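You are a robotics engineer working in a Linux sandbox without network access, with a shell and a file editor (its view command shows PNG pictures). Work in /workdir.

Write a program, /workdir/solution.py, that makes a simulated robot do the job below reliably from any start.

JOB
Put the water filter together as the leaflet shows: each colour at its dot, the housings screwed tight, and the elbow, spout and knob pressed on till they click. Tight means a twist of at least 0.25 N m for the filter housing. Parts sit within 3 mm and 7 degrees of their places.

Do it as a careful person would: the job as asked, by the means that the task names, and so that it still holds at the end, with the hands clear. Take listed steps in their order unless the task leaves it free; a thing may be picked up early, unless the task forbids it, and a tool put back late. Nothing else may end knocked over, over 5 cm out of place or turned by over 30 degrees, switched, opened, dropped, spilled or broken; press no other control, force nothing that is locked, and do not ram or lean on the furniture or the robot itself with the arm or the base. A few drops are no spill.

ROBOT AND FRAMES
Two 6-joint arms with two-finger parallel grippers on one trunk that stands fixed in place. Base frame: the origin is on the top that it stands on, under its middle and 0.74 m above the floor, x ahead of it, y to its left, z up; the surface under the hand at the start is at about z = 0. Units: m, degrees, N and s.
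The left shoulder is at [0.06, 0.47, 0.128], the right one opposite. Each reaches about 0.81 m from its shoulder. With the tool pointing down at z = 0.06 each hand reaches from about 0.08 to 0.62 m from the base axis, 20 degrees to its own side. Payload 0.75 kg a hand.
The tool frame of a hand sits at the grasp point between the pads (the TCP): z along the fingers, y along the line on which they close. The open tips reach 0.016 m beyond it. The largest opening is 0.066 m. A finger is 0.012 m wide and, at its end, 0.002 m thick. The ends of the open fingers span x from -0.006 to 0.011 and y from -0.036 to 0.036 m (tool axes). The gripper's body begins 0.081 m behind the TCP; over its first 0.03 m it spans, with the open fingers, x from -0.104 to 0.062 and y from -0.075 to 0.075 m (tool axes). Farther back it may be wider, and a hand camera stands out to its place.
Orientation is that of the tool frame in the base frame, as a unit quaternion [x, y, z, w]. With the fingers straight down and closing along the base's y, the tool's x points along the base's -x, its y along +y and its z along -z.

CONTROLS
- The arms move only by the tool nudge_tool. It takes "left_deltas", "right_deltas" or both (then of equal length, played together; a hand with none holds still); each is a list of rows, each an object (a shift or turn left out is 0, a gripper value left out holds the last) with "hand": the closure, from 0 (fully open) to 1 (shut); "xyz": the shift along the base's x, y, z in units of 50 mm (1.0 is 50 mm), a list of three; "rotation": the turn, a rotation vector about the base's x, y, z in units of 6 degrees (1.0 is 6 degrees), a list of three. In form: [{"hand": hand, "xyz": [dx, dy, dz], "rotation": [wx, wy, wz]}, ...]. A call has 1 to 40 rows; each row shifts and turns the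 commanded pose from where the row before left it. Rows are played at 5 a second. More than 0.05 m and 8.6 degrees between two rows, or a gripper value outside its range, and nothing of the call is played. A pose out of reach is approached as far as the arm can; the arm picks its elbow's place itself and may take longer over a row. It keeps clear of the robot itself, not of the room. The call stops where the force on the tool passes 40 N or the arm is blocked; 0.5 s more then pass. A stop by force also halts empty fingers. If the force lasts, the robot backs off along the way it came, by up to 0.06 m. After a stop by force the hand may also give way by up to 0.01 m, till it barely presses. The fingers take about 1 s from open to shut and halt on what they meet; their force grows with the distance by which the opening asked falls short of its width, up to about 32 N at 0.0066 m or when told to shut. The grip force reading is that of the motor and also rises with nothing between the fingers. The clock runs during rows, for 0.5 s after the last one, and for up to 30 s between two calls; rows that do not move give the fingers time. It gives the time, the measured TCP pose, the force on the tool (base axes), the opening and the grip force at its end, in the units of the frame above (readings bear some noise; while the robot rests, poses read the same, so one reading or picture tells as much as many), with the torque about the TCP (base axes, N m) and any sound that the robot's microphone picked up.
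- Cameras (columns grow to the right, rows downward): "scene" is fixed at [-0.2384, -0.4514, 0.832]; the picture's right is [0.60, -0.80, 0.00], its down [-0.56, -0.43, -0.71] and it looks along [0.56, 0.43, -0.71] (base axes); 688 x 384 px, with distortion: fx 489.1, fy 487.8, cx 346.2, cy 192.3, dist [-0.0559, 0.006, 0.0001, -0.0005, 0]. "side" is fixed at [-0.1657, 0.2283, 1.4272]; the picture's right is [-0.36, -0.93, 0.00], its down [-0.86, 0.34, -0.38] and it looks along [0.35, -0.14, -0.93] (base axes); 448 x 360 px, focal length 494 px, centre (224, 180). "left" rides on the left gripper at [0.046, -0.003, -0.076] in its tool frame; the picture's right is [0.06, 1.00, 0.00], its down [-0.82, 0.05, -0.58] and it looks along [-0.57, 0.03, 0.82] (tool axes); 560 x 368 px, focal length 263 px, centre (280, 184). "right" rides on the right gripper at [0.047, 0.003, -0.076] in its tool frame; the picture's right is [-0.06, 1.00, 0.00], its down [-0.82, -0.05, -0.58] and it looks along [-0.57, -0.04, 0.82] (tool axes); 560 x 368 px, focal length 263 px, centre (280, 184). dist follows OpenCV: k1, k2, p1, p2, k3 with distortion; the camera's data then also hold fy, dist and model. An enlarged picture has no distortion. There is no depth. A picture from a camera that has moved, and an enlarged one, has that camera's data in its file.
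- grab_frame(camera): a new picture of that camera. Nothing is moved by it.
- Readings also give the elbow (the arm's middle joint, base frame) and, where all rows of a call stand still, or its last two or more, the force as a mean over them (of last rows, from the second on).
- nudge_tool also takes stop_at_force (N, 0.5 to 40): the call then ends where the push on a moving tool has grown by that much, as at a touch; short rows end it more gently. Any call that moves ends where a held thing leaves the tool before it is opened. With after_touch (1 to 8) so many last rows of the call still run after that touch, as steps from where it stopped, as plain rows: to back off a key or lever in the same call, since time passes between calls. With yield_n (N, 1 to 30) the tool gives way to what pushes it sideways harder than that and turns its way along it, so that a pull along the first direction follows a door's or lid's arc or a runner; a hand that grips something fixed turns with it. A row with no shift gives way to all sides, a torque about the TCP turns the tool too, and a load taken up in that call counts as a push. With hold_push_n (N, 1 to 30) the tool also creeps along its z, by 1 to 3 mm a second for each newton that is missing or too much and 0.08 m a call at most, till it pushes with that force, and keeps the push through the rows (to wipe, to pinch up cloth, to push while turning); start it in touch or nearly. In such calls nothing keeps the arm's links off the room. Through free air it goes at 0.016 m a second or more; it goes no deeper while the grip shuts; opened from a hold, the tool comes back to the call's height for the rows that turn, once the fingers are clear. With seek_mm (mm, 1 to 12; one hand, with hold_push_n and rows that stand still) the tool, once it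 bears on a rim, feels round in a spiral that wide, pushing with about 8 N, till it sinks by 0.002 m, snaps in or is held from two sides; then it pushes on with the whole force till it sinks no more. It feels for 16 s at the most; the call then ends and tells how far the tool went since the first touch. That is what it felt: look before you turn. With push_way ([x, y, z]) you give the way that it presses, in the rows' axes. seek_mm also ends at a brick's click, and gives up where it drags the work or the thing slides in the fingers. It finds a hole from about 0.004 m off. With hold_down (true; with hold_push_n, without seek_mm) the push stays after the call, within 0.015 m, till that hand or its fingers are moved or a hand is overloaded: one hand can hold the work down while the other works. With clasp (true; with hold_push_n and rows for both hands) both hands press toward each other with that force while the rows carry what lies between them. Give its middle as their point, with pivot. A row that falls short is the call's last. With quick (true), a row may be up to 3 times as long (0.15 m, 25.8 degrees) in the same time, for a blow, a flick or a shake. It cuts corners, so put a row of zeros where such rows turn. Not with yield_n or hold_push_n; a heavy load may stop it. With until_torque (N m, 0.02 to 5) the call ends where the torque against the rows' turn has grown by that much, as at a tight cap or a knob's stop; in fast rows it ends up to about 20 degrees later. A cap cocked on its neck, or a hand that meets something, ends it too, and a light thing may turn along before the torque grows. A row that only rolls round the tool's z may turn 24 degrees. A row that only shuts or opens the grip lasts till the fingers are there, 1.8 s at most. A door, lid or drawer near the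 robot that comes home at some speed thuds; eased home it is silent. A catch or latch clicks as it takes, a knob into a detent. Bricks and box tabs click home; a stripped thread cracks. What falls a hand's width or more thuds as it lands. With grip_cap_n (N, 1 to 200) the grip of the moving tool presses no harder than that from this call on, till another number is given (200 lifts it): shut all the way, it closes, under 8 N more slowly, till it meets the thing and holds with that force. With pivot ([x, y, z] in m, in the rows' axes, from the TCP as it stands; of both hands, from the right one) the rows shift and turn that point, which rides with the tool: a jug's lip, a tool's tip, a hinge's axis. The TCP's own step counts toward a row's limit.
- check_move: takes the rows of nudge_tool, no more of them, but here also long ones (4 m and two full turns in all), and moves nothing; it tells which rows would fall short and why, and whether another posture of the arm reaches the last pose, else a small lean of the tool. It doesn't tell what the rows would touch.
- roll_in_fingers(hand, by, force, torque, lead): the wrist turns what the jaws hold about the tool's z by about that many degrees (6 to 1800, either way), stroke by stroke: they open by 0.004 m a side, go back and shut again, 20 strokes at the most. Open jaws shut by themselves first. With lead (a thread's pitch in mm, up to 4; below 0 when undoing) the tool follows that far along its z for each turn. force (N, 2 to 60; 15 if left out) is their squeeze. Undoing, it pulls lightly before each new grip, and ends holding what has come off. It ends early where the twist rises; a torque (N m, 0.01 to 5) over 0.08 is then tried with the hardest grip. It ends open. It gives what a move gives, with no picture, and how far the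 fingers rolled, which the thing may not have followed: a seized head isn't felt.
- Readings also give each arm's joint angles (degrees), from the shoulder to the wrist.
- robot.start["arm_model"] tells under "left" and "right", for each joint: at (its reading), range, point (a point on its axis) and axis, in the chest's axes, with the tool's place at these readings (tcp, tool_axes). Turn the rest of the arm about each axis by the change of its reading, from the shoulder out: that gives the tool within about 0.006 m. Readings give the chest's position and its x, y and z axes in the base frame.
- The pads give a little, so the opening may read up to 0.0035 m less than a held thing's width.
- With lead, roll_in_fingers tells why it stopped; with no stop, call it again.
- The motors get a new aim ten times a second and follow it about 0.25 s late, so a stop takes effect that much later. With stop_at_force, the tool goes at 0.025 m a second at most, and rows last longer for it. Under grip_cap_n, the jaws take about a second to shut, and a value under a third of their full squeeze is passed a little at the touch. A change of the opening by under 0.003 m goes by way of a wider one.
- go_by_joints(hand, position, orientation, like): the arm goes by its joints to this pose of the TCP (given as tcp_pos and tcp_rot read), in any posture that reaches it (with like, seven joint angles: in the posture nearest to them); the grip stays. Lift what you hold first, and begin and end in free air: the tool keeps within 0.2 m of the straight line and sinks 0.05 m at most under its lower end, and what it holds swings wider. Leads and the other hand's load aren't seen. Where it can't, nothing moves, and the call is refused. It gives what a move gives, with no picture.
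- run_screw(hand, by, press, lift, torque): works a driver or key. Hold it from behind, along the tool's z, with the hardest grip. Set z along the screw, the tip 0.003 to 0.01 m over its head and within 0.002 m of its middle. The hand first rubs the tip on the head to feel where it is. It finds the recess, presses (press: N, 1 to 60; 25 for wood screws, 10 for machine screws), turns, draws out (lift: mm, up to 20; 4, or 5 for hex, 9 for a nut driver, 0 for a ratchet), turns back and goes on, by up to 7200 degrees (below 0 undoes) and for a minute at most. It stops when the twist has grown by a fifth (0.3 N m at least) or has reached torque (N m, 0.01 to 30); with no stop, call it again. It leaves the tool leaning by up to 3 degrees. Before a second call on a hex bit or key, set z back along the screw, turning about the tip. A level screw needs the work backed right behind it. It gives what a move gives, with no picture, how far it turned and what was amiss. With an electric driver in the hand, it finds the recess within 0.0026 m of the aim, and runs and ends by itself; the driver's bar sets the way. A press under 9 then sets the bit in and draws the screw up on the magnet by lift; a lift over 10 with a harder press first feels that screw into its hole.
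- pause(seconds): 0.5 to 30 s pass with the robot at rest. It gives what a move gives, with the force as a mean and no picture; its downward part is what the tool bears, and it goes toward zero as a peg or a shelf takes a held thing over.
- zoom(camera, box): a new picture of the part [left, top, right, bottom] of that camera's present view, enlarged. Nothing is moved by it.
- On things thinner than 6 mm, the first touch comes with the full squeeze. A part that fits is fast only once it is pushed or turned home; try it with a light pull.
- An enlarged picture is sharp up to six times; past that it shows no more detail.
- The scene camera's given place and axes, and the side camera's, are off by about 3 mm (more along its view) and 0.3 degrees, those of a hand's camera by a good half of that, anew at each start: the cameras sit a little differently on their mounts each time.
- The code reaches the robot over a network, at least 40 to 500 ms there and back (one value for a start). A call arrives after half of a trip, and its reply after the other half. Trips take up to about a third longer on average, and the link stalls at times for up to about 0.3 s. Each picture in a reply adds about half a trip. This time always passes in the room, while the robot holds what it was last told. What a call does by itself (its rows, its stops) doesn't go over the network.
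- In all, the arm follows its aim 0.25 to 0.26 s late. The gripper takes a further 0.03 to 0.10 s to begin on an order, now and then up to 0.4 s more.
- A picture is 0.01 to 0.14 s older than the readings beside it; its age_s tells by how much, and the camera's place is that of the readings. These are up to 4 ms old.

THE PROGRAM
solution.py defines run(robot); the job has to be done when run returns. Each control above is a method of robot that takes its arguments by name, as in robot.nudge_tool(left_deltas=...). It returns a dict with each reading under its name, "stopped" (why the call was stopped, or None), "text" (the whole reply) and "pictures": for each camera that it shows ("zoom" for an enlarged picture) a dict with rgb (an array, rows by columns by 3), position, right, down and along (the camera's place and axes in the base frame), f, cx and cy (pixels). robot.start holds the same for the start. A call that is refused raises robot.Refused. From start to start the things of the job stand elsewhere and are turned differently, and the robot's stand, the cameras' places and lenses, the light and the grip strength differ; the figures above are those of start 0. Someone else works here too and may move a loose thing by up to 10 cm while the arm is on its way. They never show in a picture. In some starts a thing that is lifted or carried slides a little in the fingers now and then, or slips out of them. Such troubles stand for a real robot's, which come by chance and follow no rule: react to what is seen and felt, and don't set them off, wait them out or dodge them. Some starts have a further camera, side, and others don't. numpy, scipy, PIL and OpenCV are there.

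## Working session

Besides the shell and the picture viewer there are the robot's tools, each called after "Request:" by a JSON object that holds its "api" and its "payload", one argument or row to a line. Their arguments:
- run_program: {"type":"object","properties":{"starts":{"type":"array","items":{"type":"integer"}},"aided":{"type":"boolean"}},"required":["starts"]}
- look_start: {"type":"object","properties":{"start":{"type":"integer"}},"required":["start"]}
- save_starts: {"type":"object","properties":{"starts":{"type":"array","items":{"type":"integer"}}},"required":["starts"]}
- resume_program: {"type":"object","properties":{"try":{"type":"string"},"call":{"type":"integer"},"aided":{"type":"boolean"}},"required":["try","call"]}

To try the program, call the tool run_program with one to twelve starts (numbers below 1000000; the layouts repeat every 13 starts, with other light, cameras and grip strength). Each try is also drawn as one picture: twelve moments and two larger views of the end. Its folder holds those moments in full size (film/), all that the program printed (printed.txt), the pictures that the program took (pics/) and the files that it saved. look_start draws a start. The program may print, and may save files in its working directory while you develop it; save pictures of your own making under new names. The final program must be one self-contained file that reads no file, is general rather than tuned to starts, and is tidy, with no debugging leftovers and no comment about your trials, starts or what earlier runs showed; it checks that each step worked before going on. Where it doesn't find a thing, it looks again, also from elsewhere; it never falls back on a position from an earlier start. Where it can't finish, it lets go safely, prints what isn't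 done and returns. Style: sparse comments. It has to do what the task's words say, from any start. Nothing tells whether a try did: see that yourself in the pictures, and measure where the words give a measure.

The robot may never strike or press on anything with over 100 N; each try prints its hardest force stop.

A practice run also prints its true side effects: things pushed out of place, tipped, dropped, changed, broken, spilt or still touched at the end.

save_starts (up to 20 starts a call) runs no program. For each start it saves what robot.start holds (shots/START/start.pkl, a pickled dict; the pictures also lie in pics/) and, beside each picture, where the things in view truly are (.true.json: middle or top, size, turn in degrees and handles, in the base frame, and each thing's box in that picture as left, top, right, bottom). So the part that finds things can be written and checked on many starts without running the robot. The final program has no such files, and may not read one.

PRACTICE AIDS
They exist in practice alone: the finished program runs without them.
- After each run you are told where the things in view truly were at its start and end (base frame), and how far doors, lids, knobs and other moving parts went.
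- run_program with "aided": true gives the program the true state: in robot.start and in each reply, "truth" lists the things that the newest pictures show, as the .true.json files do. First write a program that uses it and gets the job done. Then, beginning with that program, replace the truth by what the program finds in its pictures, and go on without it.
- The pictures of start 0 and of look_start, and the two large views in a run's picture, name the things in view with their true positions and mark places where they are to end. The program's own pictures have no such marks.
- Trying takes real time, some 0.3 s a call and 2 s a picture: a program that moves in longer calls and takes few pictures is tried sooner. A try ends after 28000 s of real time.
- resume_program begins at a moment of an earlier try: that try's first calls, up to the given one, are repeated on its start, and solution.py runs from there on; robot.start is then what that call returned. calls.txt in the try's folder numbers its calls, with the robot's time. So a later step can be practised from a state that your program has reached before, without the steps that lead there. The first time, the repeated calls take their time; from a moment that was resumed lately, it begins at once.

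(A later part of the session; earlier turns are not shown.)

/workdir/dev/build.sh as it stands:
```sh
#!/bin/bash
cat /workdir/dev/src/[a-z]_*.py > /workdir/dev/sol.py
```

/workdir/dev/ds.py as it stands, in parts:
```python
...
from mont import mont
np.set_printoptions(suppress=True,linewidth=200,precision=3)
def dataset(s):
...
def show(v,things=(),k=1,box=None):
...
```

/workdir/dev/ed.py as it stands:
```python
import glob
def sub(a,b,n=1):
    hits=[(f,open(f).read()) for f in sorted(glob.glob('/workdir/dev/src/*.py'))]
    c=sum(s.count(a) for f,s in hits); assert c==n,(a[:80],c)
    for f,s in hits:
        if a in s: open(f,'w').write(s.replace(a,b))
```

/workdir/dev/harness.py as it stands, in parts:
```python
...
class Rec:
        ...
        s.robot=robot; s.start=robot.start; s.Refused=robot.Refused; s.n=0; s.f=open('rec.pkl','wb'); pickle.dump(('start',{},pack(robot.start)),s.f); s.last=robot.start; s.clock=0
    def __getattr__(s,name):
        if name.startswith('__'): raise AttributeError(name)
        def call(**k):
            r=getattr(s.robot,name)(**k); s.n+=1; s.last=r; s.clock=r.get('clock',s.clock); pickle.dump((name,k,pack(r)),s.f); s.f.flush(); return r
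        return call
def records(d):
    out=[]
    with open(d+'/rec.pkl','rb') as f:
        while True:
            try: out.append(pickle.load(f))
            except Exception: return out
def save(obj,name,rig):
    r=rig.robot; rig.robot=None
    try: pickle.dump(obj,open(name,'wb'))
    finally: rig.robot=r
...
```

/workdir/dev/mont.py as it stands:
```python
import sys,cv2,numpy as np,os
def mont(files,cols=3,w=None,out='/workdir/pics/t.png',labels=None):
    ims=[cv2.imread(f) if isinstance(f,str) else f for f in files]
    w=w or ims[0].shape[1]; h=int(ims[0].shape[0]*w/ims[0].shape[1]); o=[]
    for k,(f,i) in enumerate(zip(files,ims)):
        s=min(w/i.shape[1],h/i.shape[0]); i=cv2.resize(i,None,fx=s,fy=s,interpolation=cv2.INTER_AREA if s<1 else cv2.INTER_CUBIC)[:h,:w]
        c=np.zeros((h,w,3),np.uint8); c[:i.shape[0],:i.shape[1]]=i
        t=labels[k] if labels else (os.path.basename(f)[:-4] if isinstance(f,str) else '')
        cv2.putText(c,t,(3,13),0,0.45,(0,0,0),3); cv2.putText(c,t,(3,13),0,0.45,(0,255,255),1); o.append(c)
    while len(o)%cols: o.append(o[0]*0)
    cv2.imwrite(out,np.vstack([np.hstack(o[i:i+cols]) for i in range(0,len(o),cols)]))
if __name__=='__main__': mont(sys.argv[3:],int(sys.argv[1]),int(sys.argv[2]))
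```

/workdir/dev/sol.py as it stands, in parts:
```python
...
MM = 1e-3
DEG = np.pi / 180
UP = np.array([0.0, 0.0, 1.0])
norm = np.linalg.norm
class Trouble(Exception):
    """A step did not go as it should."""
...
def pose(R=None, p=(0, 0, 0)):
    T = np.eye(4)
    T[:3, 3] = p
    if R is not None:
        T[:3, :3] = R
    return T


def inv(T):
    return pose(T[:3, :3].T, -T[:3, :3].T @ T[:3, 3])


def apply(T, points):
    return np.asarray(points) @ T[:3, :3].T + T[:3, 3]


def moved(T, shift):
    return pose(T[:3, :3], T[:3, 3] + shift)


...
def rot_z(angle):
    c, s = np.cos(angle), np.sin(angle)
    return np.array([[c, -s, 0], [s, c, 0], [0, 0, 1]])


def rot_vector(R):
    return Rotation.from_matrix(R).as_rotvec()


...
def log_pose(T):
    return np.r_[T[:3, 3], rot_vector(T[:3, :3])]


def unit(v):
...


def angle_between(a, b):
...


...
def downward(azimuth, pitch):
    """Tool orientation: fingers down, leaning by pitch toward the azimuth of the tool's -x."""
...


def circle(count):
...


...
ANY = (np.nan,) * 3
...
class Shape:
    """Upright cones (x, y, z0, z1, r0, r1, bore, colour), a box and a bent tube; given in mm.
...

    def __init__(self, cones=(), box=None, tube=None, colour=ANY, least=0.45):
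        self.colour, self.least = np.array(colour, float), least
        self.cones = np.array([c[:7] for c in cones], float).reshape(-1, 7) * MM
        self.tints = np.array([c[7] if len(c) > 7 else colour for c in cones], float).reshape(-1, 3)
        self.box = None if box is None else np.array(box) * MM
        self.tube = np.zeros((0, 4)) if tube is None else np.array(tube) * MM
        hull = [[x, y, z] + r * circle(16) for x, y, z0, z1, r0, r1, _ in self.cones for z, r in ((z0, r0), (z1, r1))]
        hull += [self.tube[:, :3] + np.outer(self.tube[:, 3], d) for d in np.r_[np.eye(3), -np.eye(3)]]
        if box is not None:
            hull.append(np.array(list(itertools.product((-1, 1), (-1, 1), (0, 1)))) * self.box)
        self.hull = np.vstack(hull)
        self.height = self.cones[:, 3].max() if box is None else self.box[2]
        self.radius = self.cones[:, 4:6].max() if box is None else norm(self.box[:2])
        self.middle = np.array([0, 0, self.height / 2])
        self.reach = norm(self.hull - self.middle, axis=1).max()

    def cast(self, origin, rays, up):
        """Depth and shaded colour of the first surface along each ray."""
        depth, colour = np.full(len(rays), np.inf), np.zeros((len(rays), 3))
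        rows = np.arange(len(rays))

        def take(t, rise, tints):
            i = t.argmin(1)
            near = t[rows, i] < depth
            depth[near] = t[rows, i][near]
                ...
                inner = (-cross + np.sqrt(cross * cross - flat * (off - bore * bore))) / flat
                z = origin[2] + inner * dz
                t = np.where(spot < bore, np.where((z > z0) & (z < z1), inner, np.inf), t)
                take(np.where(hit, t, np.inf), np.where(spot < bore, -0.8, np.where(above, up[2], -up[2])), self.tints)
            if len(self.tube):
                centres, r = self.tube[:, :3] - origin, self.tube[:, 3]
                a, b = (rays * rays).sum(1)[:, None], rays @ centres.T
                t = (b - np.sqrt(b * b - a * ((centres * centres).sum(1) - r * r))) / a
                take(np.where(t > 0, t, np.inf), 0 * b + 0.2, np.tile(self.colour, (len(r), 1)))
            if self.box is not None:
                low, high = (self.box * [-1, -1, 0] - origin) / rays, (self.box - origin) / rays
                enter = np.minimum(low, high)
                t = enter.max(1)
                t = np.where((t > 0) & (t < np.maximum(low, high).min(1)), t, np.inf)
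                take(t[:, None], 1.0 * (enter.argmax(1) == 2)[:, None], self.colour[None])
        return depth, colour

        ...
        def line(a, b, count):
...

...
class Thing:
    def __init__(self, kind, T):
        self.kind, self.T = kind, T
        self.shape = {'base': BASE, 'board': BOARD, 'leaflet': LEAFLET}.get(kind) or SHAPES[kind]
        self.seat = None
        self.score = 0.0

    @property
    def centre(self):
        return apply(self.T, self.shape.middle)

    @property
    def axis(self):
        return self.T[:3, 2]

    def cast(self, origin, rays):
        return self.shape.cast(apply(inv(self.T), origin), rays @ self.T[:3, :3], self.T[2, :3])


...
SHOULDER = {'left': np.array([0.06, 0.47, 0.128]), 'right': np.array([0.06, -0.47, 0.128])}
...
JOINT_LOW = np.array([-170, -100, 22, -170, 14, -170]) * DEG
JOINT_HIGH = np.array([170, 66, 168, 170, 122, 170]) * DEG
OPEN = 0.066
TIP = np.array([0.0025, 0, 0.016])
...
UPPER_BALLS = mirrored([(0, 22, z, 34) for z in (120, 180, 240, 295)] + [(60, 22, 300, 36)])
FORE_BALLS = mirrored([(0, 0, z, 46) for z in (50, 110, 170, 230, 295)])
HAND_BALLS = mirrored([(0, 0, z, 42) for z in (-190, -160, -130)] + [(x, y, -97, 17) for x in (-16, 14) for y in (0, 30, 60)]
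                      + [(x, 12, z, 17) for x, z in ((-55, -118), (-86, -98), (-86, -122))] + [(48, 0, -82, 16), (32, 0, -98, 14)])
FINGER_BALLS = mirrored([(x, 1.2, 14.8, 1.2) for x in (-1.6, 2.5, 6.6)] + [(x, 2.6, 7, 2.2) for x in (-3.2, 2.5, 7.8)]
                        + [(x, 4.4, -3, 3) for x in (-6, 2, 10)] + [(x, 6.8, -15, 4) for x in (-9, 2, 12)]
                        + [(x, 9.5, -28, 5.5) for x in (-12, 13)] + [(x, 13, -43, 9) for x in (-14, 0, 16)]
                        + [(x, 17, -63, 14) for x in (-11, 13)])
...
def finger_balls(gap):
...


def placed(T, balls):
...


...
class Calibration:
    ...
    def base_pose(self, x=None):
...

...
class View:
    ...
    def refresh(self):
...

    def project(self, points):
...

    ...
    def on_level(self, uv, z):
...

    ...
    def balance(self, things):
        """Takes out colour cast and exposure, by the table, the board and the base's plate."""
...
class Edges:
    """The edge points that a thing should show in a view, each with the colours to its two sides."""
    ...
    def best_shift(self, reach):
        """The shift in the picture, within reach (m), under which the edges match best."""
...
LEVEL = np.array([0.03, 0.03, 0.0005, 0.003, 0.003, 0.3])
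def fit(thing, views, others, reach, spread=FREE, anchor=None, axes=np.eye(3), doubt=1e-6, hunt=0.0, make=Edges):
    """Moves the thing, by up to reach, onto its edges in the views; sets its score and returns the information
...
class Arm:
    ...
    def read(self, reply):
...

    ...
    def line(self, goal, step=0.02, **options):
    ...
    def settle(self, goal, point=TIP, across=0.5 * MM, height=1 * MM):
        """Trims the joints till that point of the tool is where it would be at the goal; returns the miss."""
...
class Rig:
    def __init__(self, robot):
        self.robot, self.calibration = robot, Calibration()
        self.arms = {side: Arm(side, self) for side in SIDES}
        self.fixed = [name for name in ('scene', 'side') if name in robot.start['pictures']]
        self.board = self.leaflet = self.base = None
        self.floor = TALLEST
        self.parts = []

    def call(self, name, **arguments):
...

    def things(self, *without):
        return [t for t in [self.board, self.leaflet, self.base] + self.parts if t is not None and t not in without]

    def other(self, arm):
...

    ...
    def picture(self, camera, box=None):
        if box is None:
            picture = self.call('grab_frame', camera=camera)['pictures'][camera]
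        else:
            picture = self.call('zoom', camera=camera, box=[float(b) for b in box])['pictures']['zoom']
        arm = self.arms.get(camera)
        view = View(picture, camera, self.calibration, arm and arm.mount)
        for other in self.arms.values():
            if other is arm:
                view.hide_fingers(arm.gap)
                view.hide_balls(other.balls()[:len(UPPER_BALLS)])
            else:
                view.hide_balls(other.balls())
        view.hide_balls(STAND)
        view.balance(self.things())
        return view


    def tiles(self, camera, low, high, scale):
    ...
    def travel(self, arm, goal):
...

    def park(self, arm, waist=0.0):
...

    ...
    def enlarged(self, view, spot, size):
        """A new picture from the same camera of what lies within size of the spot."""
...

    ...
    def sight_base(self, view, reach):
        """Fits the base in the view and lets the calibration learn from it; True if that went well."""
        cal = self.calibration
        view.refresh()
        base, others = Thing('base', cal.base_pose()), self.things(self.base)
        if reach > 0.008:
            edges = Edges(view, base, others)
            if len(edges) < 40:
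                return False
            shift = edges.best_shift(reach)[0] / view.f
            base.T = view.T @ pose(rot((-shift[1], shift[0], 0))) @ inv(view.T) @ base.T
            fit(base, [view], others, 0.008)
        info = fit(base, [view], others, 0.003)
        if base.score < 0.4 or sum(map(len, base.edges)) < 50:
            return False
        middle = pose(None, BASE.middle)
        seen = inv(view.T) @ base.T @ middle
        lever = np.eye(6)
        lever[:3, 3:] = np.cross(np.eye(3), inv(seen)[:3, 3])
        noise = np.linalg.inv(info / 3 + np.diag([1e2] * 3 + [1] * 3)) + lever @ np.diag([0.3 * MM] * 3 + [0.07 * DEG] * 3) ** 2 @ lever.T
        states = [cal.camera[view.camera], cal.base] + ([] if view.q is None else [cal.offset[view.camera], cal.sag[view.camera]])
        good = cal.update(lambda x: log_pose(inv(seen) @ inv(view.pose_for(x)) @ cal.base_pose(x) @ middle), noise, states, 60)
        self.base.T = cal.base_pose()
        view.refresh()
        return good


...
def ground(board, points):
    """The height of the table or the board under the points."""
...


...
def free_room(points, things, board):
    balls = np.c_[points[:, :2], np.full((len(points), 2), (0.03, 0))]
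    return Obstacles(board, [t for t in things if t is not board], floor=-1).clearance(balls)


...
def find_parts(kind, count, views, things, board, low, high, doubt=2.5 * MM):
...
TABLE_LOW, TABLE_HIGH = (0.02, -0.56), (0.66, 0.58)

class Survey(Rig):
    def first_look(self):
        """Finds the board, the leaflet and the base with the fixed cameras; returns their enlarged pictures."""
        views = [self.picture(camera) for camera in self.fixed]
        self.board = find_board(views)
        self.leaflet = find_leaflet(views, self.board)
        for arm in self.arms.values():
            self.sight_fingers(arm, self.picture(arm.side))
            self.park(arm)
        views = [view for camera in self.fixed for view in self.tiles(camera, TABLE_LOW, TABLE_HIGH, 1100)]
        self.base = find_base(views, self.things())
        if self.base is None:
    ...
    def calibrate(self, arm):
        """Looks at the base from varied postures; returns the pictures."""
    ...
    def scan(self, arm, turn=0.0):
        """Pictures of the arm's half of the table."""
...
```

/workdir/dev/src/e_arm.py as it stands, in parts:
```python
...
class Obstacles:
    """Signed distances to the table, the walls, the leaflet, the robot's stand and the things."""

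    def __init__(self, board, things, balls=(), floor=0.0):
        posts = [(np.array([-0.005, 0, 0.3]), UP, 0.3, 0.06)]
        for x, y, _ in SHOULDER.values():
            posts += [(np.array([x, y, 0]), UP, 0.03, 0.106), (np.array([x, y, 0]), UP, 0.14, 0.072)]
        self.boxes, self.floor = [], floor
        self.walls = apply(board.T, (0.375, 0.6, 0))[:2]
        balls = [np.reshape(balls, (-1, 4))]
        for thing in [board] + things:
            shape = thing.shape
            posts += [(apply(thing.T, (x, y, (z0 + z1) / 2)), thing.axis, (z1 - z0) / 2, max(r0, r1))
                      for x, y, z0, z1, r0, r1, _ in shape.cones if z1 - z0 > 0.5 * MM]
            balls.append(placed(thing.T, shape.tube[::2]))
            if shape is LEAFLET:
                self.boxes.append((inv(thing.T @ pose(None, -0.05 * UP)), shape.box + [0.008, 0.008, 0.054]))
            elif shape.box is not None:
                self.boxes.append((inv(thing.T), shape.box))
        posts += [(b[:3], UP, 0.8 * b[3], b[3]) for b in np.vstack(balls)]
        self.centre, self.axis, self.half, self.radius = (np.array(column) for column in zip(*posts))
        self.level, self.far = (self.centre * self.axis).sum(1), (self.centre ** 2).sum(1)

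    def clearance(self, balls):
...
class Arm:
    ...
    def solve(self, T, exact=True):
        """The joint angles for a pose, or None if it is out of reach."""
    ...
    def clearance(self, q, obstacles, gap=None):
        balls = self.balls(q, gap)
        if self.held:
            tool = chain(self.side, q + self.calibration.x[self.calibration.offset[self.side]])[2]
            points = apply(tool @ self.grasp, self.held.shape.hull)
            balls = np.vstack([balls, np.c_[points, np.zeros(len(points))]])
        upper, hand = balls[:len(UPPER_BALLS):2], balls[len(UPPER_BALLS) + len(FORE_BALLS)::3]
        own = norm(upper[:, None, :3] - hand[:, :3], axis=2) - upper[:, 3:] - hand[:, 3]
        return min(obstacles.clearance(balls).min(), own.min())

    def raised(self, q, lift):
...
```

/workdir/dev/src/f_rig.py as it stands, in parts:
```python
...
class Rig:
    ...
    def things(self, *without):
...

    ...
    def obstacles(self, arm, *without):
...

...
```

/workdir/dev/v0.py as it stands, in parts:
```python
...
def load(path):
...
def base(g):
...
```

```bash
cd /workdir/dev
cat > src/i_plan.py <<'E'
# ---------------------------------------------------------------- choosing grips

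# How far above its foot (mm) the fingers may take each part; the first is the best.
GRIP_HEIGHTS = {'seal': (0,), 'washer': (0,), 'cap': (6,), 'housing': (68, 78, 52), 'flow limiter': (13.5,), 'check valve': (13.5,),
                'elbow': (18, 26), 'spout': (26, 18), 'knob': (11,), 'sediment cartridge': (42, 52),
                'carbon cartridge': (42, 52), 'mineral cartridge': (42, 52)}
PITCHES = np.array([0, 8, 15, 22, 29, 36, 44, 52, 60, 68, -10, -20, -30, -40]) * DEG
TWISTS = np.arange(0, 360, 15) * DEG
FLIP = np.diag([1.0, -1, -1, 1])


def gripping(shape, pitch, height):
    """The tool's pose in the frame of a part that it holds; flat rings are taken with the tips at their foot."""
    R, lean = downward(0, pitch), np.sin(pitch)
    if height == 0:
        return pose(R, UP * (4.7 - 4 * abs(lean)) * abs(lean) * MM - R @ (TIP + [4 * MM * lean, 0, 0]))
    return pose(R, UP * height * MM - R @ (TIP - UP * 3 * MM))


def aligned(shape, T, like):
    """The pose T, a round part's being twisted about its axis to be nearest to like."""
    M = T[:3, :3].T @ like[:3, :3]
    return T if len(shape.tube) else T @ pose(rot_z(np.arctan2(M[1, 0] - M[0, 1], M[0, 0] + M[1, 1])))


def flipped(shape, T):
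    return T @ pose(None, UP * shape.height) @ FLIP


def two_ended(shape):
    return shape.cones[:, 6].min() > 0


def opening(shape):
    return min(2 * shape.radius + 0.014, OPEN)


def backed(T, distance):
    return moved(T, -distance * T[:3, 2])


def stand_off(part, tool):
    """How far back from a grip the fingers are clear of the part, and the camera sees it well."""
    points = apply(inv(tool) @ part.T, part.shape.hull)
    return max(TIP[2] - points[np.abs(points[:, 0]) < 0.03, 2].min() + 0.016, 0.04)


class Site:
    """A pose at which a part is taken or put down; it comes to or leaves it straight down or up, by rise."""

    def __init__(self, rig, part, T, rise=0.02):
        self.part, self.rise, self.costs = Thing(part.kind, T), rise, {}
        self.obstacles = Obstacles(rig.board, rig.things(rig.board, part))

    def cost(self, arm, grip, twists):
        """The cost of the best way for the hand to be here with that grip, and the tool's pose for it."""
        key = arm.side, grip.tobytes(), tuple(twists)
        if key not in self.costs:
            options, best = [], (np.inf, None)
            for twist in twists:
                T = self.part.T @ pose(rot_z(twist)) @ grip
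                q = arm.solve(T, exact=False) if T[2, 2] < -0.3 else None
                if q is not None:
                    near = np.minimum(q - JOINT_LOW, JOINT_HIGH - q)
                    skew = abs(T[2, 1]) if self.part.axis[2] < 0.99 else 0
                    options.append((0.6 * np.exp(-near / (8 * DEG)).sum() + 0.04 * (q[3] ** 2 + q[5] ** 2) + 8 * skew ** 2, T))
            for cost, T in sorted(options, key=lambda o: o[0]):
                if cost >= best[0]:
                    break
                best = min(best, (cost + self.crowding(arm, T), T), key=lambda o: o[0])
            self.costs[key] = best
        return self.costs[key]

    def crowding(self, arm, T):
        back, worst = stand_off(self.part, T), 0
        poses = [moved(T, UP * 3 * MM), backed(T, back), moved(T, UP * self.rise), backed(T, back / 2), backed(T, back / 5)]
        path = [arm.solve(p, exact=False) for p in poses]
        if any(q is None or np.abs(q - path[0]).max() > 60 * DEG for q in path):
            return np.inf
        for i, q in enumerate(path):
            balls = arm.balls(q, opening(self.part.shape))
            room = self.obstacles.clearance(balls)
            fingers, body = room[-len(FINGER_BALLS):], room[:-len(FINGER_BALLS)].min()
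            if i == 0:
                lifted = self.obstacles.clearance(balls[-len(FINGER_BALLS):] + [0, 0, 4 * MM, 0])
                fingers = np.where(lifted - fingers > 3.9 * MM, fingers + 4 * MM * (fingers > 2.3 * MM), fingers)
            if fingers.min() < 1.5 * MM or body < 3 * MM or arm.folded(balls) < 0.005:
                return np.inf
            worst = max(worst, 2 * np.exp(-fingers.min() / (2 * MM)) + 2 * np.exp(-body / (6 * MM)))
        return worst


def grips_for(part):
    """Grips as (cost, the tool's pose in the part's frame, the twists that are left free)."""
    shape, grips = part.shape, []
    for (i, height), pitch in itertools.product(enumerate(GRIP_HEIGHTS[part.kind]), PITCHES):
        cost, grip = 0.15 * i + (pitch / (35 * DEG)) ** 2 * (1 if pitch > 0 else 1.5), gripping(shape, pitch, height)
        hand = np.vstack([HAND_BALLS, finger_balls(2 * shape.radius + 0.004)])
        for twist in TWISTS if len(shape.tube) else (0,):
            T = pose(rot_z(twist)) @ grip
            balls = placed(T, hand)
            tube = (norm(balls[:, None, :3] - shape.tube[:, :3], axis=2) - balls[:, 3:] - shape.tube[:, 3]).min(initial=1)
            beside, above = norm(balls[:, :2], axis=1) - shape.radius, balls[:, 2] - shape.height
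            if tube > 4 * MM and (np.maximum(beside, above) - balls[:, 3]).min() > 0:
                grips.append((cost + np.exp(-tube / (4 * MM)), T, (0,) if len(shape.tube) else TWISTS))
    return grips


class Move:
    """One grip that carries a part from a site to another."""

    def __init__(self, cost=np.inf, arm=None, start=None, take=None, end=None, put=None):
        self.cost, self.arm, self.start, self.take, self.end, self.put = cost, arm, start, take, end, put


def best_move(arms, grips, starts, end, weight=1.0):
    best = Move()
    for (cost, grip, twists), arm, start in itertools.product(sorted(grips, key=lambda g: g[0]), arms, starts):
        if weight * cost < best.cost:
            first, take = start.cost(arm, grip, twists)
            if weight * cost + first < best.cost:
                second, put = end.cost(arm, grip, TWISTS if end.rise < 0.0205 else twists)
                if weight * cost + first + second < best.cost:
                    best = Move(weight * cost + first + second, arm, start, take, end, put)
    return best


def spare_spots(rig, part, places, count):
    """Level spots with free room, within easy reach of the arms nearest to the places."""
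    grid = np.mgrid[0.08:0.52:0.02, -0.42:0.43:0.02, 0:0:1j].reshape(3, -1).T
    levels = ground(rig.board, grid[:, None] + (part.shape.radius + 0.012) * circle(8))
    grid[:, 2] = levels[:, 0]
    grid = grid[np.ptp(levels, axis=1) == 0]
    balls = np.c_[grid[:, :2], np.full((len(grid), 2), (0.02, 0))]
    room = Obstacles(rig.board, rig.things(rig.board, part), floor=-1, bare=True).clearance(balls) - part.shape.radius
    shoulders = [min(SHOULDER.values(), key=lambda s: norm(s - p)) for p in places]
    cost = sum(np.maximum(np.abs(norm((grid - s)[:, :2], axis=1) - 0.39) - 0.09, 0) for s in shoulders)
    cost += 1.5 * np.maximum(0.07 - room, 0) + 0.03 * norm(grid - places[0], axis=1)
    cost[room < 0.018] = np.inf
    spots = []
    while len(spots) < count and cost.min() < np.inf:
        spots.append(grid[cost.argmin()])
        cost[norm(grid - spots[-1], axis=1) < 0.05] = np.inf
    return spots


def plan(rig, part, seat, rise):
    """The next move that brings the part toward its seat: straight there, or by way of a spare spot."""
    shape, arms, grips = part.shape, list(rig.arms.values()), grips_for(part)
    poses = [part.T, flipped(shape, part.T)] if two_ended(shape) else [part.T]
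    starts = [Site(rig, part, T) for T in poses if T[2, 2] > -0.5]
    end = Site(rig, part, seat, max(rise, 0.021))
    best = best_move(arms, grips, starts, end)
    total = best.cost
    if total > 1.6:
        for spot in spare_spots(rig, part, (part.centre, seat[:3, 3]), 7):
            middle = Site(rig, part, pose(None, spot))
            first = best_move(arms, grips, starts, middle, 0.2)
            if first.cost + 1 < total:
                turned = first.put @ inv(first.take) @ first.start.part.T
                cost = first.cost + 1 + best_move(arms, grips, [Site(rig, part, turned)], end).cost
                if cost < total:
                    best, total = first, cost
    if best.arm is None:
        raise Trouble(f'no grip on the {part.kind} is within reach')
    best.final = best.end is end
    return best


E
python3 - <<'E'
from ed import sub
sub("""        upper, hand = balls[:len(UPPER_BALLS):2], balls[len(UPPER_BALLS) + len(FORE_BALLS)::3]
        own = norm(upper[:, None, :3] - hand[:, :3], axis=2) - upper[:, 3:] - hand[:, 3]
        return min(obstacles.clearance(balls).min(), own.min())
""","""        return min(obstacles.clearance(balls).min(), self.folded(balls))

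    @staticmethod
    def folded(balls):
        \"\"\"The room between the hand and the upper arm.\"\"\"
        upper, hand = balls[:len(UPPER_BALLS):2], balls[len(UPPER_BALLS) + len(FORE_BALLS)::3]
        return (norm(upper[:, None, :3] - hand[:, :3], axis=2) - upper[:, 3:] - hand[:, 3]).min()
""")
sub("balls=(), floor=0.0):","balls=(), floor=0.0, bare=False):")
sub("for thing in [board] + things:\n            shape","for thing in things if bare else [board] + things:\n            shape")
sub("""    balls = np.c_[points[:, :2], np.full((len(points), 2), (0.03, 0))]
    return Obstacles(board, [t for t in things if t is not board], floor=-1).clearance(balls)""",
"""    \"\"\"How far the points are, sideways, from anything but the board.\"\"\"
    balls = np.c_[points[:, :2], np.full((len(points), 2), (0.015, 0))]
    return Obstacles(board, [t for t in things if t is not board], floor=-1, bare=True).clearance(balls)""")
sub("""    balls = np.c_[grid[:, :2], np.full((len(grid), 2), (0.02, 0))]
    room = Obstacles(rig.board, rig.things(rig.board, part), floor=-1, bare=True).clearance(balls) - part.shape.radius
""","""    room = free_room(grid, rig.things(part), rig.board) - part.shape.radius
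""")
sub("""    def __init__(self, cones=(), box=None, tube=None, colour=ANY, least=0.45):
""","""    def __init__(self, cones=(), box=None, tube=None, colour=ANY, least=0.45):
        self.given = list(cones), box, list(tube or ())
""")
sub("""    def cast(self, origin, rays, up):""","""    def joined(self, part, T):
        \"\"\"This shape with an upright part at T; what the part encloses is left out.\"\"\"
        cones, box, tube = self.given
        x, y, z = T[:3, 3] / MM
        cones = [c for c in cones if np.hypot(c[0] - x, c[1] - y) > 1 or c[2] < z - 0.1 or c[3] > z + part.height / MM
                 or c[4] < part.cones[0, 6] / MM or c[4] > part.radius / MM]
        cones += [(x, y, z + c[2], z + c[3], *c[4:7], tint) for c, tint in zip(part.given[0], part.tints)]
        return Shape(cones, box, tube + (placed(T, part.tube) / MM).tolist() or None, self.colour)

    def cast(self, origin, rays, up):""")
sub("np.tile(self.colour, (len(r), 1)))","np.tile(self.colour if self.box is None else ANY, (len(r), 1)))")
E
cat > src/j_work.py <<'E'
# ---------------------------------------------------------------- the job

def seat(kind, x, y, z, rise, yaw=0):
    """A place on the base (mm, degrees), and how far above it the part is clear of what it goes onto."""
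    return kind, pose(rot_z(yaw * DEG), np.array([x, y, z]) * MM), rise * MM


CARTRIDGES = {-85: 'sediment cartridge', 0: 'carbon cartridge', 85: 'mineral cartridge'}
STEPS = [[seat('seal', x, 31, 27, 35) for x in CARTRIDGES],
         [seat('washer', x, 31, 39.5, 22.5) for x in CARTRIDGES],
         [seat(kind, x, 31, 45.5, 16.5) for x, kind in CARTRIDGES.items()],
         [seat('cap', x, 31, 101.5, 6) for x in CARTRIDGES],
         [seat('housing', x, 31, 32, 82) for x in (0, -85, 85)],
         [seat('flow limiter', -100, -42, 32.5, 10), seat('check valve', 100, -42, 32.5, 10)],
         [seat('elbow', -100, -42, 27, 24, 180), seat('spout', 100, -42, 27, 24)],
         [seat('knob', 0, -42, 27, 13)]]
E
./build.sh; cat > t13.py <<'E'
from ds import *
import sys
for s in eval(sys.argv[1]):
    rig,views=pickle.load(open(f'/tmp/found{s}.pkl','rb')); t0=time.time(); out=[]
    for t in rig.things(): t.shape=Thing(t.kind,t.T).shape
    for step in STEPS:
        for kind,T,rise in step:
            c=[t for t in rig.parts if t.kind==kind]
            if not c: out.append('none'); continue
            part=min(c,key=lambda t:norm(t.centre-apply(rig.base.T,T[:3,3]))); o=kind[:4]+':'
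            for i in range(3):
                try: m=plan(rig,part,rig.base.T@T,rise+.006)
                except Trouble: o+='FAIL'; break
                o+=f"{m.arm.side[0].upper()}{angle_between(m.take[:3,2],-UP)/DEG:.0f}/{angle_between(m.put[:3,2],-UP)/DEG:.0f}({m.cost:.1f})"
                part.T=m.put@inv(m.take)@m.start.part.T
                if m.final: break
            out.append(o); rig.parts.remove(part); rig.base.shape=rig.base.shape.joined(part.shape,T)
    print(s,round(time.time()-t0),'s',*out,flush=True)
E
python3 t13.py "[1,4,7,12]"
```

```text
1 7 s seal:L0/0(0.2) seal:L8/8(0.3) seal:R8/8(0.3) wash:L0/0(0.2) wash:L8/8(0.3) wash:L22/22(1.0) sedi:L1/0(0.0) carb:L15/15(0.2) mine:L29/29(1.0) cap:L22/22(0.6) cap:R3/22(0.5) cap:R8/8(0.2) hous:R22/22(0.5) hous:R8/8(0.0)L0/0(0.1) hous:R8/8(0.1) flow:L0/0(0.4) chec:R0/0(0.2) elbo:R29/29(1.1) spou:R11/10(0.5) knob:FAIL
4 8 s seal:L12/10(0.6) seal:FAIL seal:L8/22(0.8) wash:L0/0(0.1) wash:L20/20(1.0) wash:L13/22(1.1) sedi:L1/0(0.0) carb:L39/52(0.8)L8/8(0.1) mine:L38/52(0.8)R0/0(0.0) cap:L16/22(1.3) cap:R20/20(0.9) cap:R12/10(0.7) hous:R15/15(0.2) hous:R36/36(1.3) hous:R47/44(0.6)R0/0(0.0) flow:L0/0(0.3) chec:L15/15(0.6) elbo:R22/22(0.9) spou:R10/10(0.4) knob:L0/0(0.3)
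7 14 s seal:L15/8(0.4) seal:L1/0(0.1) seal:L1/0(0.2) wash:L8/8(0.2) wash:L8/8(0.2) wash:L3/40(0.7)L0/0(0.2) sedi:L0/0(0.0) carb:L1/0(0.0) mine:L0/0(0.1) cap:L0/0(0.0) cap:R36/36(1.5) cap:R15/15(0.5) hous:R15/15(0.1)L0/0(0.0) hous:R0/0(0.0)L8/8(0.1) hous:R22/22(0.5) flow:L0/0(0.2) chec:R36/52(1.0)L0/0(0.2) elbo:L29/29(1.2) spou:R30/30(1.4) knob:L8/8(0.1)
12 14 s seal:R23/22(0.8) seal:L4/15(0.8) seal:L0/0(0.2) wash:L22/22(0.9) wash:L8/8(0.3) wash:L20/20(1.1) sedi:L29/29(0.9) carb:L8/8(0.3) mine:L0/0(0.1) cap:R0/0(0.0) cap:R0/0(0.1) cap:R9/15(0.6) hous:R0/0(0.0) hous:FAIL hous:R46/44(0.6)L0/0(0.0) flow:L0/0(0.1)R0/0(0.3) chec:L0/0(0.4) elbo:R15/15(0.5) spou:R0/0(0.1)R29/29(1.4) knob:R8/8(0.4)
```

```bash
cd /workdir/dev; cat > build.sh <<'E'
#!/bin/bash
cat /workdir/dev/src/[a-z]_*.py > /workdir/dev/sol.py
grep -v '#D$' /workdir/dev/sol.py > /workdir/dev/release.py
E
cat >> src/j_work.py <<'E'


class Handling(Survey):
    def close_up(self, arm, part):
        """A picture from the hand and an enlargement of the part in it."""
        wide = self.picture(arm.side)
        return wide, self.enlarged(wide, part.centre, 0.008 + 1.1 * part.shape.reach)

    def sight_part(self, arm, part, reach):
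        """Refines a loose part's pose from where the hand is."""
        wide, close = self.close_up(arm, part)
        before, others = part.T, self.things(part)
        edges = Edges(wide, part, others)
        if reach > 0.005 and len(edges) > 12:
            spot = wide.project(part.centre)[0] + edges.best_shift(reach)[0]
            part.T = moved(part.T, wide.on_level(spot, part.centre[2]) - part.centre)
        tilt = 0.02 if part.axis[2] > 0.998 else 0.1
        spread, anchor = [0.008, 0.008, 0.002, tilt, tilt, 0.2], part.T
        fit(part, [wide], others, 0.005, spread, anchor)
        fit(part, [close], others, 0.002, spread, anchor)
        part.T = aligned(part.shape, part.T, before)
        self.note('sight', part.kind, part.score, (part.T[:3, 3] - before[:3, 3]) * 1e3, 'z', part.T[2, 3] * 1e3, 'tilt', angle_between(part.axis, UP) / DEG, view=close, thing=part) #D
        if part.score < 0.8 * part.shape.least:
            part.T = before
            raise Trouble(f'the {part.kind} is not where it was')

    def sight_held(self, arm, view):
        """Measures how the part sits in the fingers."""
        part, tool = arm.held, self.calibration.tool(arm.side, view.q)
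        part.T = anchor = tool @ arm.grasp
        axes = np.c_[unit(np.cross(tool[:3, 1], part.axis)), tool[:3, 1], part.axis]
        spread = [0.004, 0.001, 0.004, 1.5 * DEG, 8 * DEG, 8 * DEG]
        for reach in (0.004, 0.0015):
            fit(part, [view], self.things(part), reach, spread, anchor, axes)
        self.note('held', part.kind, part.score, axes.T @ (part.centre - apply(anchor, part.shape.middle)) * 1e3, axes.T @ rot_vector(part.T[:3, :3] @ anchor[:3, :3].T) / DEG, view=view, thing=part) #D
        arm.grasp = inv(tool) @ part.T

    def local_base(self, view):
        """The base's pose as this one picture shows it, so that the arm's own errors cancel."""
        self.sight_base(view, 0.005)
        base = self.base.at(self.base.T)
        fit(base, [view], self.things(self.base), 0.003, np.r_[[0.002] * 3, [0.2 * DEG] * 2, 0.4 * DEG])
        self.note('base', base.score, self.calibration.surprise, (base.T[:3, 3] - self.base.T[:3, 3]) * 1e3, self.calibration.x[44:47], view=view, thing=base) #D
        return base

    def pick(self, arm, part, take):
        grip = inv(part.T) @ take
        back = stand_off(part, take)
        self.park(self.other(arm))
        arm.grip(opening(part.shape))
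        self.travel(arm, arm.solve(backed(take, back)))
        self.sight_part(arm, part, 0.015)
        near = max(stand_off(part, part.T @ grip) - 0.03, 0.012)
        arm.line(backed(part.T @ grip, near))
        self.sight_part(arm, part, 0.003)
        take = part.T @ grip
        flat = part.shape.height < 0.007
        goal = moved(take, UP * 4 * MM * flat)
        arm.line(goal, 0.008)
        miss = arm.settle(goal, across=1 * MM)
        if flat:
            arm.line(moved(take, -UP * 1.5 * MM), 0.003)
        before = (arm.T[:3, 3] - take[:3, 3]) * 1e3 #D
        arm.grip(0)
        self.note('grip', miss * 1e3, before, (arm.T[:3, 3] - take[:3, 3]) * 1e3, 'gap', arm.gap * 1e3) #D
        arm.grasp = inv(arm.T) @ part.T
        arm.grasp[1, 3] -= apply(arm.grasp, (0, 0, inv(arm.grasp)[2, 3]))[1]
        arm.held = part
        arm.line(moved(arm.T, UP * 0.02), 0.008)
        if arm.gap < 2 * part.shape.radius - 0.005:
            raise Trouble(f'the {part.kind} is not in the fingers')

    def carrying(self, arm, T):
        """The tool's pose that has the held part at T."""
        return aligned(arm.held.shape, T, arm.T @ arm.grasp) @ inv(arm.grasp)

    def bring(self, arm, T, rise):
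        """Carries the held part to above T, and measures how it sits in the fingers."""
        self.travel(arm, arm.solve(moved(T @ inv(arm.grasp), UP * rise)))
        wide, close = self.close_up(arm, arm.held)
        self.sight_held(arm, close)
        return wide

    def let_go(self, arm):
        part = arm.held
        arm.grip(opening(part.shape))
        arm.held = None
        arm.line(backed(arm.T, stand_off(part, arm.T)), 0.01)

    def insert(self, arm, T, rise):
        """Lowers the held part onto its seat T."""
        part = arm.held
        foot = apply(arm.grasp, (0, 0, 0))
        for height in [rise + 2 * MM]:
            goal = self.carrying(arm, moved(T, UP * height))
            arm.line(goal, 0.006)
            miss = arm.settle(goal, foot)
        first = arm.T @ arm.grasp #D
        arm.line(self.carrying(arm, moved(T, -UP * 1 * MM)), 0.003)
        self.note('insert', miss * 1e3, 'tilt', angle_between(first[:3, 2], T[:3, 2]) / DEG, 'end', (part.T[:3, 3] - T[:3, 3]) * 1e3, angle_between(part.axis, T[:3, 2]) / DEG, arm.force) #D

    def seated(self, arm, part, place):
        """How far the part is from its place on the base: along its axis, sideways, and in tilt."""
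        wide, close = self.close_up(arm, part)
        base = self.local_base(wide)
        close.refresh()
        anchor = base.T @ place
        part.T = anchor
        for reach in (0.004, 0.0015):
            fit(part, [close], [base] + self.things(part, self.base), reach, [0.001, 0.001, 0.005, 0.1, 0.1, 0.2], anchor)
        off = log_pose(inv(anchor) @ part.T)
        self.note('seated', part.kind, part.score, off[:3] * 1e3, off[3:] / DEG, view=close, thing=part) #D
        return off
E
python3 - <<'E'
from ed import sub
sub("""    @property
    def centre(self):""","""    def at(self, T):
        twin = Thing(self.kind, T)
        twin.shape = self.shape
        return twin

    @property
    def centre(self):""")
sub("base, others = Thing('base', cal.base_pose()), self.things(self.base)","base, others = self.base.at(cal.base_pose()), self.things(self.base)")
sub("        self.seat = None\n","")
sub("""        view.balance(self.things())
        return view

""","""        if box is None:
            view.balance(self.things())
            self.gains.setdefault(camera, []).append(view.gain)
        view.gain = np.median(self.gains[camera][-9:], 0)
        return view
""")
sub("        self.parts = []\n","        self.parts, self.gains = [], {}\n")
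sub("    def things(self, *without):","""    def note(self, *words, view=None, thing=None): #D
        self.robot.note(*words, view=view, thing=thing) #D
 #D
    def things(self, *without):""")
s=open('src/h_survey.py').read().rstrip()+'''

    def inventory(self, views):
        for view in views:
            view.refresh()
        fit(self.board, views, self.things(self.board), 0.008, LEVEL, doubt=0.002)
        for kind, count in WANTED.items():
            self.parts += find_parts(kind, count, views, self.things(), self.board, TABLE_LOW, TABLE_HIGH)


'''
s=s.replace("\n\n\nclass Survey","""
WANTED = {'housing': 3, 'cap': 3, 'mineral cartridge': 1, 'washer': 3, 'flow limiter': 1, 'check valve': 1,
          'carbon cartridge': 1, 'seal': 3, 'knob': 1, 'sediment cartridge': 1, 'elbow': 1, 'spout': 1}


class Survey""")
open('src/h_survey.py','w').write(s)
s=open('harness.py').read()
s=s.replace("    def __getattr__(s,name):","""    def note(s,*words,view=None,thing=None):
        tag=''
        if view is not None:
            import ds,os
            s.k=s.__dict__.get('k',0)+1; tag=f'[{s.k}]'; os.makedirs('fits',exist_ok=True)
            cv2.imwrite(f'fits/{s.k:03d}_{words[0]}.jpg',ds.show(view,[thing] if thing else []),[cv2.IMWRITE_JPEG_QUALITY,92])
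        f=lambda w:np.array2string(w.astype(float),precision=1 if np.abs(w).max()>1.6 or len(w)!=3 or w[0]<.2 else 3,separator=',').replace(' ','') if isinstance(w,np.ndarray) else f'{w:.2f}' if isinstance(w,(float,np.floating)) else w
        print(f'{s.n}@{s.clock:.0f}{tag}',*map(f,words))
    def __getattr__(s,name):""")
s+='''
def checkpoint(rig,name):
    for t in rig.things(): t.edges=[]
    save((rig,rig.robot.n),name+'.ck',rig); print('checkpoint',name,rig.robot.n)
def restore(path,robot):
    rig,n=pickle.load(open('/workdir/runs/'+path+'.ck','rb')); rig.robot=robot; robot.n=n
    return rig
'''
open('harness.py','w').write(s)
E
sed -i 's/^np.set_printoptions(suppress=True,linewidth=200,precision=3)/np.set_printoptions(suppress=True,linewidth=220,precision=3)/' ds.py; ./build.sh
cat > ../solution.py <<'E'
import sys; sys.path.insert(0,'/workdir/dev')
from sol import *
import harness
@harness.logged
def run(robot):
    rig=Handling(robot)
    views=rig.first_look()
    for arm in rig.arms.values():
        views+=rig.calibrate(arm)+rig.scan(arm); rig.park(arm)
    rig.inventory(views); rig.floor=0
    for t in rig.parts: rig.note(t.kind,t.score,t.T[:3,3]*1e3)
    harness.checkpoint(rig,'survey')
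    for k,step in enumerate(STEPS[:4]):
        for kind,place,rise in step:
            part=min([t for t in rig.parts if t.kind==kind],key=lambda t:norm(t.centre-apply(rig.base.T,place[:3,3])))
            m=plan(rig,part,rig.base.T@place,rise+.008); arm=m.arm
            rig.note('PLAN',kind,arm.side,m.final,angle_between(m.take[:3,2],-UP)/DEG)
            part.T=m.start.part.T; end=m.put@inv(m.take)@part.T
            rig.pick(arm,part,m.take)
            wide=rig.bring(arm,end,rise+.008)
            base=rig.local_base(wide)
            rig.insert(arm,base.T@place,rise)
            rig.let_go(arm)
            rig.seated(arm,part,place)
            rig.parts.remove(part); rig.base.shape=rig.base.shape.joined(part.shape,place)
        harness.checkpoint(rig,f'step{k}')
    return robot.clock
E
```

```text
(no output)
```

Request:
{"api": "run_program", "payload": {
  "starts": [1]
}}

```text
start 1: the program ran to its end; ended at 116 s after 101 calls; force stops 0; side effects: none; picture: runs/011_start1/film.png
truly, at the start (base frame, m): filter base middle [0.405, 0.015, 0.043], turned -90.0 degrees; housing seal middle [0.157, 0.114, 0.003], turned 165.0 degrees; cartridge washer middle [0.493, 0.211, 0.015], turned 81.0 degrees; sediment cartridge middle [0.502, 0.307, 0.043], turned -86.0 degrees; cartridge cap middle [0.122, -0.162, 0.006], turned 111.0 degrees; housing seal middle [0.261, 0.208, 0.015], turned -63.0 degrees; cartridge washer middle [0.416, 0.292, 0.015], turned -12.0 degrees; carbon cartridge middle [0.43, 0.396, 0.043], turned -85.0 degrees; cartridge cap middle [0.346, -0.473, 0.006], turned 174.0 degrees; housing seal middle [0.274, 0.11, 0.015], turned -153.0 degrees; cartridge washer middle [0.102, 0.226, 0.003],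 turned 176.0 degrees; mineral cartridge middle [0.17, 0.209, 0.031], turned -23.0 degrees; cartridge cap middle [0.529, -0.349, 0.013], turned 129.0 degrees; flow limiter middle [0.202, -0.027, 0.009], turned -26.0 degrees; check valve middle [0.235, -0.239, 0.021], turned -54.0 degrees; filter housing middle [0.45, -0.175, 0.057], turned -90.0 degrees
truly, at the end (base frame, m): filter base middle [0.405, 0.015, 0.043], turned -90.0 degrees; housing seal middle [0.157, 0.114, 0.003], turned 165.0 degrees; cartridge washer middle [0.493, 0.211, 0.015], turned 81.0 degrees; sediment cartridge middle [0.502, 0.307, 0.043], turned -86.0 degrees; cartridge cap middle [0.122, -0.162, 0.006], turned 111.0 degrees; housing seal middle [0.261, 0.208, 0.015], turned -63.0 degrees; cartridge washer middle [0.416, 0.292, 0.015], turned -12.0 degrees; carbon cartridge middle [0.43, 0.396, 0.043], turned -85.0 degrees; cartridge cap middle [0.346, -0.473, 0.006], turned 174.0 degrees; housing seal middle [0.274, 0.108, 0.015], turned -160.0 degrees; cartridge washer middle [0.102, 0.226, 0.003], turned 176.0 degrees; mineral cartridge middle [0.17, 0.209, 0.031], turned -23.0 degrees; cartridge cap middle [0.529, -0.349, 0.013], turned 129.0 degrees; flow limiter middle [0.202, -0.027, 0.009], turned -26.0 degrees; check valve middle [0.235, -0.239, 0.021], turned -54.0 degrees; filter housing middle [0.45, -0.175, 0.057], turned -90.0 degrees
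ne 20, in run
    wide=rig.bring(arm,end,rise+.008)
  File "/workdir/dev/sol.py", line 1579, in bring
    self.travel(arm, arm.solve(moved(T @ inv(arm.grasp), UP * rise)))
    ~~~~~~~~~~~^^^^^^^^^^^^^^^^^^^^^^^^^^^^^^^^^^^^^^^^^^^^^^^^^^^^^^
  File "/workdir/dev/sol.py", line 971, in travel
    arm.follow(path)
    ~~~~~~~~~~^^^^^^
  File "/workdir/dev/sol.py", line 801, in follow
    raise Trouble(f"the {self.side} arm was stopped: {reply['stopped']}")
sol.Trouble: the left arm was stopped: stopped in row 5 (left hand): the held thing left the tool; the commanded pose is now the measured one
 cpu 37
```

```bash
cd /workdir/runs/011_start1; grep -v '^  ' out.txt | tail -12; tail -8 calls.txt | cut -c1-200; python3 /workdir/dev/mont.py 3 560 fits/*.jpg $(ls pics/*.png | tail -4)
```

```text
87@75 knob 0.53 [258.,-19.4,12.1]
87@75 sediment cartridge 0.79 [506.3,306.9,11.8]
87@75 elbow 0.74 [282.,-127.3,12.1]
87@75 spout 0.77 [306.7,-313.9,11.2]
checkpoint survey 87
87@75 PLAN seal left True 0.25
91@107[1] sight seal 0.54 [0.1,0.7,0.1] z 12.03 tilt 0.41
94@108[2] sight seal 0.47 [0.231,0.29,-0.037] z 11.99 tilt 0.54
99@114 grip [0.2,-0.2,0.1] [0.5,-2.4,0.3] [-1.,-1.9,-1.] gap 53.50
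Traceback (most recent call last):
sol.Trouble: the left arm was stopped: stopped in row 5 (left hand): the held thing left the tool; the commanded pose is now the measured one

94 108.4 s zoom
95 109.6 s nudge_tool
96 110.4 s nudge_tool
97 111.2 s nudge_tool
98 112.2 s nudge_tool
99 113.7 s nudge_tool
100 114.9 s nudge_tool
101 116.4 s nudge_tool
```

View /workdir/pics/t.png

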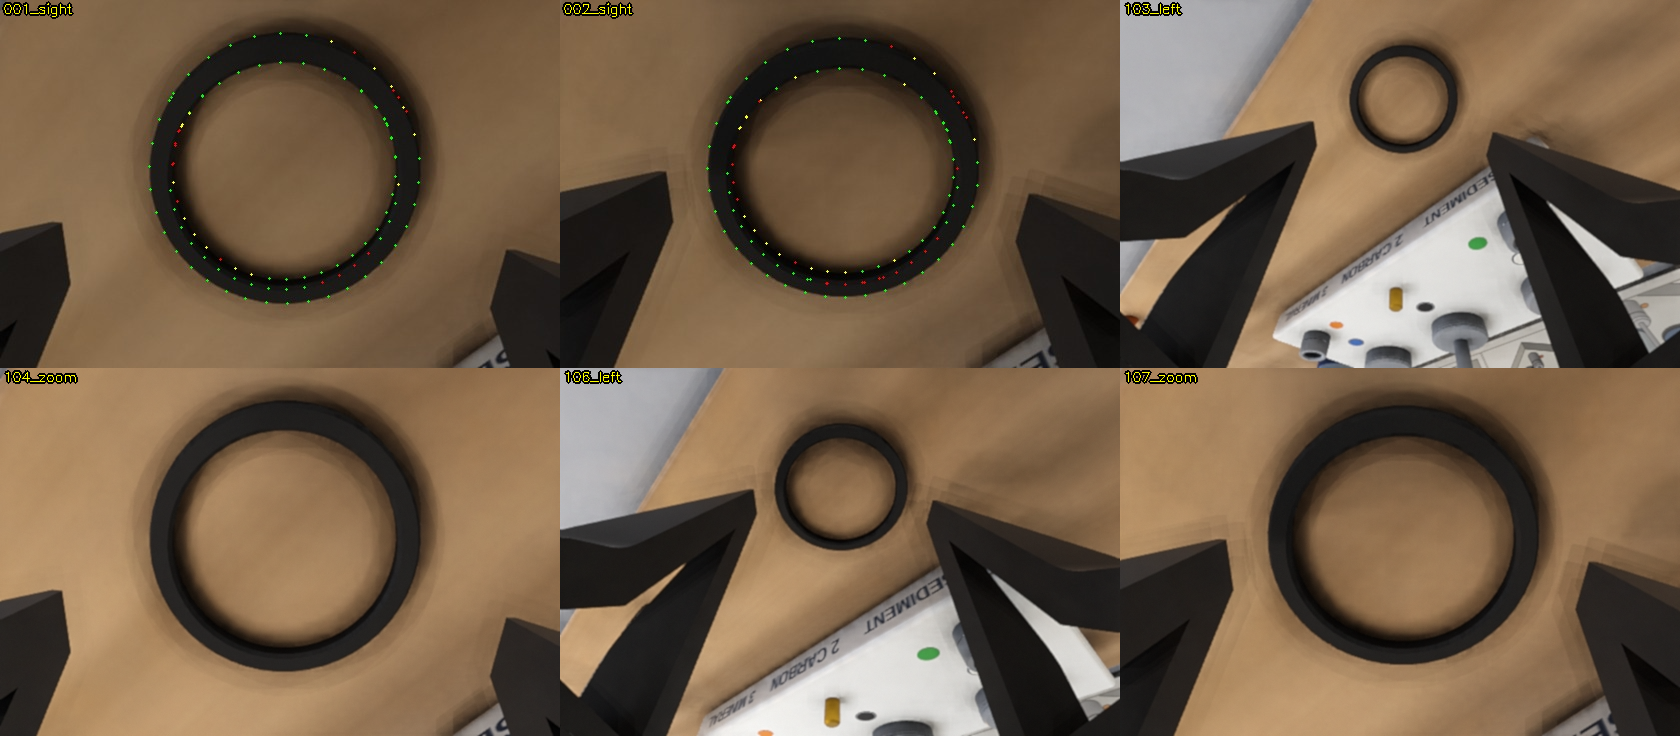

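```bash
cd /workdir/dev; cat > rr.py <<'E'
import sys,harness,numpy as np
R=harness.records('/workdir/runs/'+sys.argv[1]); side=sys.argv[4] if len(sys.argv)>4 else 'left'
for i in range(int(sys.argv[2]),min(int(sys.argv[3])+1,len(R))):
    name,k,r=R[i]
    if name in('zoom','grab_frame'): continue
    rows=k.get(side+'_deltas',[]); s=np.sum([x.get('xyz',[0,0,0]) for x in rows],0)*50 if rows else ''
    print(i,name,len(rows),s,{a:b for a,b in k.items() if 'deltas' not in a},[x['hand'] for x in rows if 'hand' in x][:1],r['clock'],r[side+'_tcp_pos'],r[side+'_force'],r[side+'_wrist_torque'],r[side+'_finger_gap'],r[side+'_grip_force'],r['stopped'],{a:b for a,b in r.items() if not a.startswith(('left','right','chest')) and a not in('pictures','text','clock','stopped')})
E
python3 rr.py 011_start1 95 101; ls ../runs/011_start1/film; python3 mont.py 2 800 $(ls ../runs/011_start1/film/* | tail -2)
```

```text
95 nudge_tool 2 [ 0.456 -1.912 -9.722] {} [] 109.6 [0.2773, 0.1159, 0.0324] [0.0, 1.6, 0.5] [0.02, 0.01, -0.07] 0.0661 0.1 None {}
96 nudge_tool 1 [-0.243 -1.866  0.002] {} [] 110.4 [0.2768, 0.115, 0.031] [-0.6, 2.1, 0.2] [0.04, -0.01, -0.05] 0.0661 0.0 None {}
97 nudge_tool 1 [ 2.095 -2.075 12.379] {} [] 111.2 [0.2773, 0.1146, 0.0341] [0.9, -1.4, -0.7] [0.01, 0.01, -0.03] 0.0661 0.0 None {}
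98 nudge_tool 2 [ -0.945   2.442 -15.303] {} [] 112.2 [0.2782, 0.112, 0.0304] [0.8, 0.0, 1.4] [0.02, 0.0, 0.02] 0.0661 0.0 None {}
99 nudge_tool 1 [0 0 0] {} [1.0] 113.7 [0.2766, 0.1124, 0.0292] [0.4, -0.8, 2.4] [-0.09, 0.06, 0.06] 0.0535 22.9 None {}
100 nudge_tool 3 [ 0.646 -2.721 32.558] {} [] 114.9 [0.2754, 0.1142, 0.0483] [-0.2, 1.1, -2.1] [-0.02, 0.01, 0.02] 0.0535 22.7 None {}
101 nudge_tool 7 [160.848  -3.127  36.92 ] {} [] 116.4 [0.2882, 0.1031, 0.1218] [2.1, -3.4, -0.1] [0.05, -0.12, -0.07] 0.0004 0.0 stopped in row 5 (left hand): the held thing left the tool; the commanded pose is now the measured one {'stopped in row 5 (left hand)': 'the held thing left the tool; the commanded pose is now the measured one'}
00_0s.png
01_5s.png
02_13s.png
03_25s.png
04_30s.png
05_41s.png
06_48s.png
07_62s.png
08_68s.png
09_104s.png
10_110s.png
11_116s.png
```

```bash
cd /workdir; cat > solution.py <<'E'
import sys; sys.path.insert(0,'/workdir/dev')
from sol import *
import harness
@harness.logged
def run(robot):
    rig=harness.restore('011_start1/survey',robot); arm=rig.arms['left']; arm.read(robot.start); arm.command=arm.q.copy()
    p=apply(arm.T,TIP)
    rig.picture('left',[140,60,420,244])
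    rig.enlarged(rig.picture('scene'),p,.045)
    rig.enlarged(rig.picture('right'),p,.045)
    for i in range(6):
        r=robot.nudge_tool(left_deltas=[{'xyz':[0,0,.1]}]*3); print(r['left_tcp_pos'],r['left_finger_gap'],r['stopped'])
    rig.picture('left',[140,60,420,244])
E
```

```text
(no output)
```

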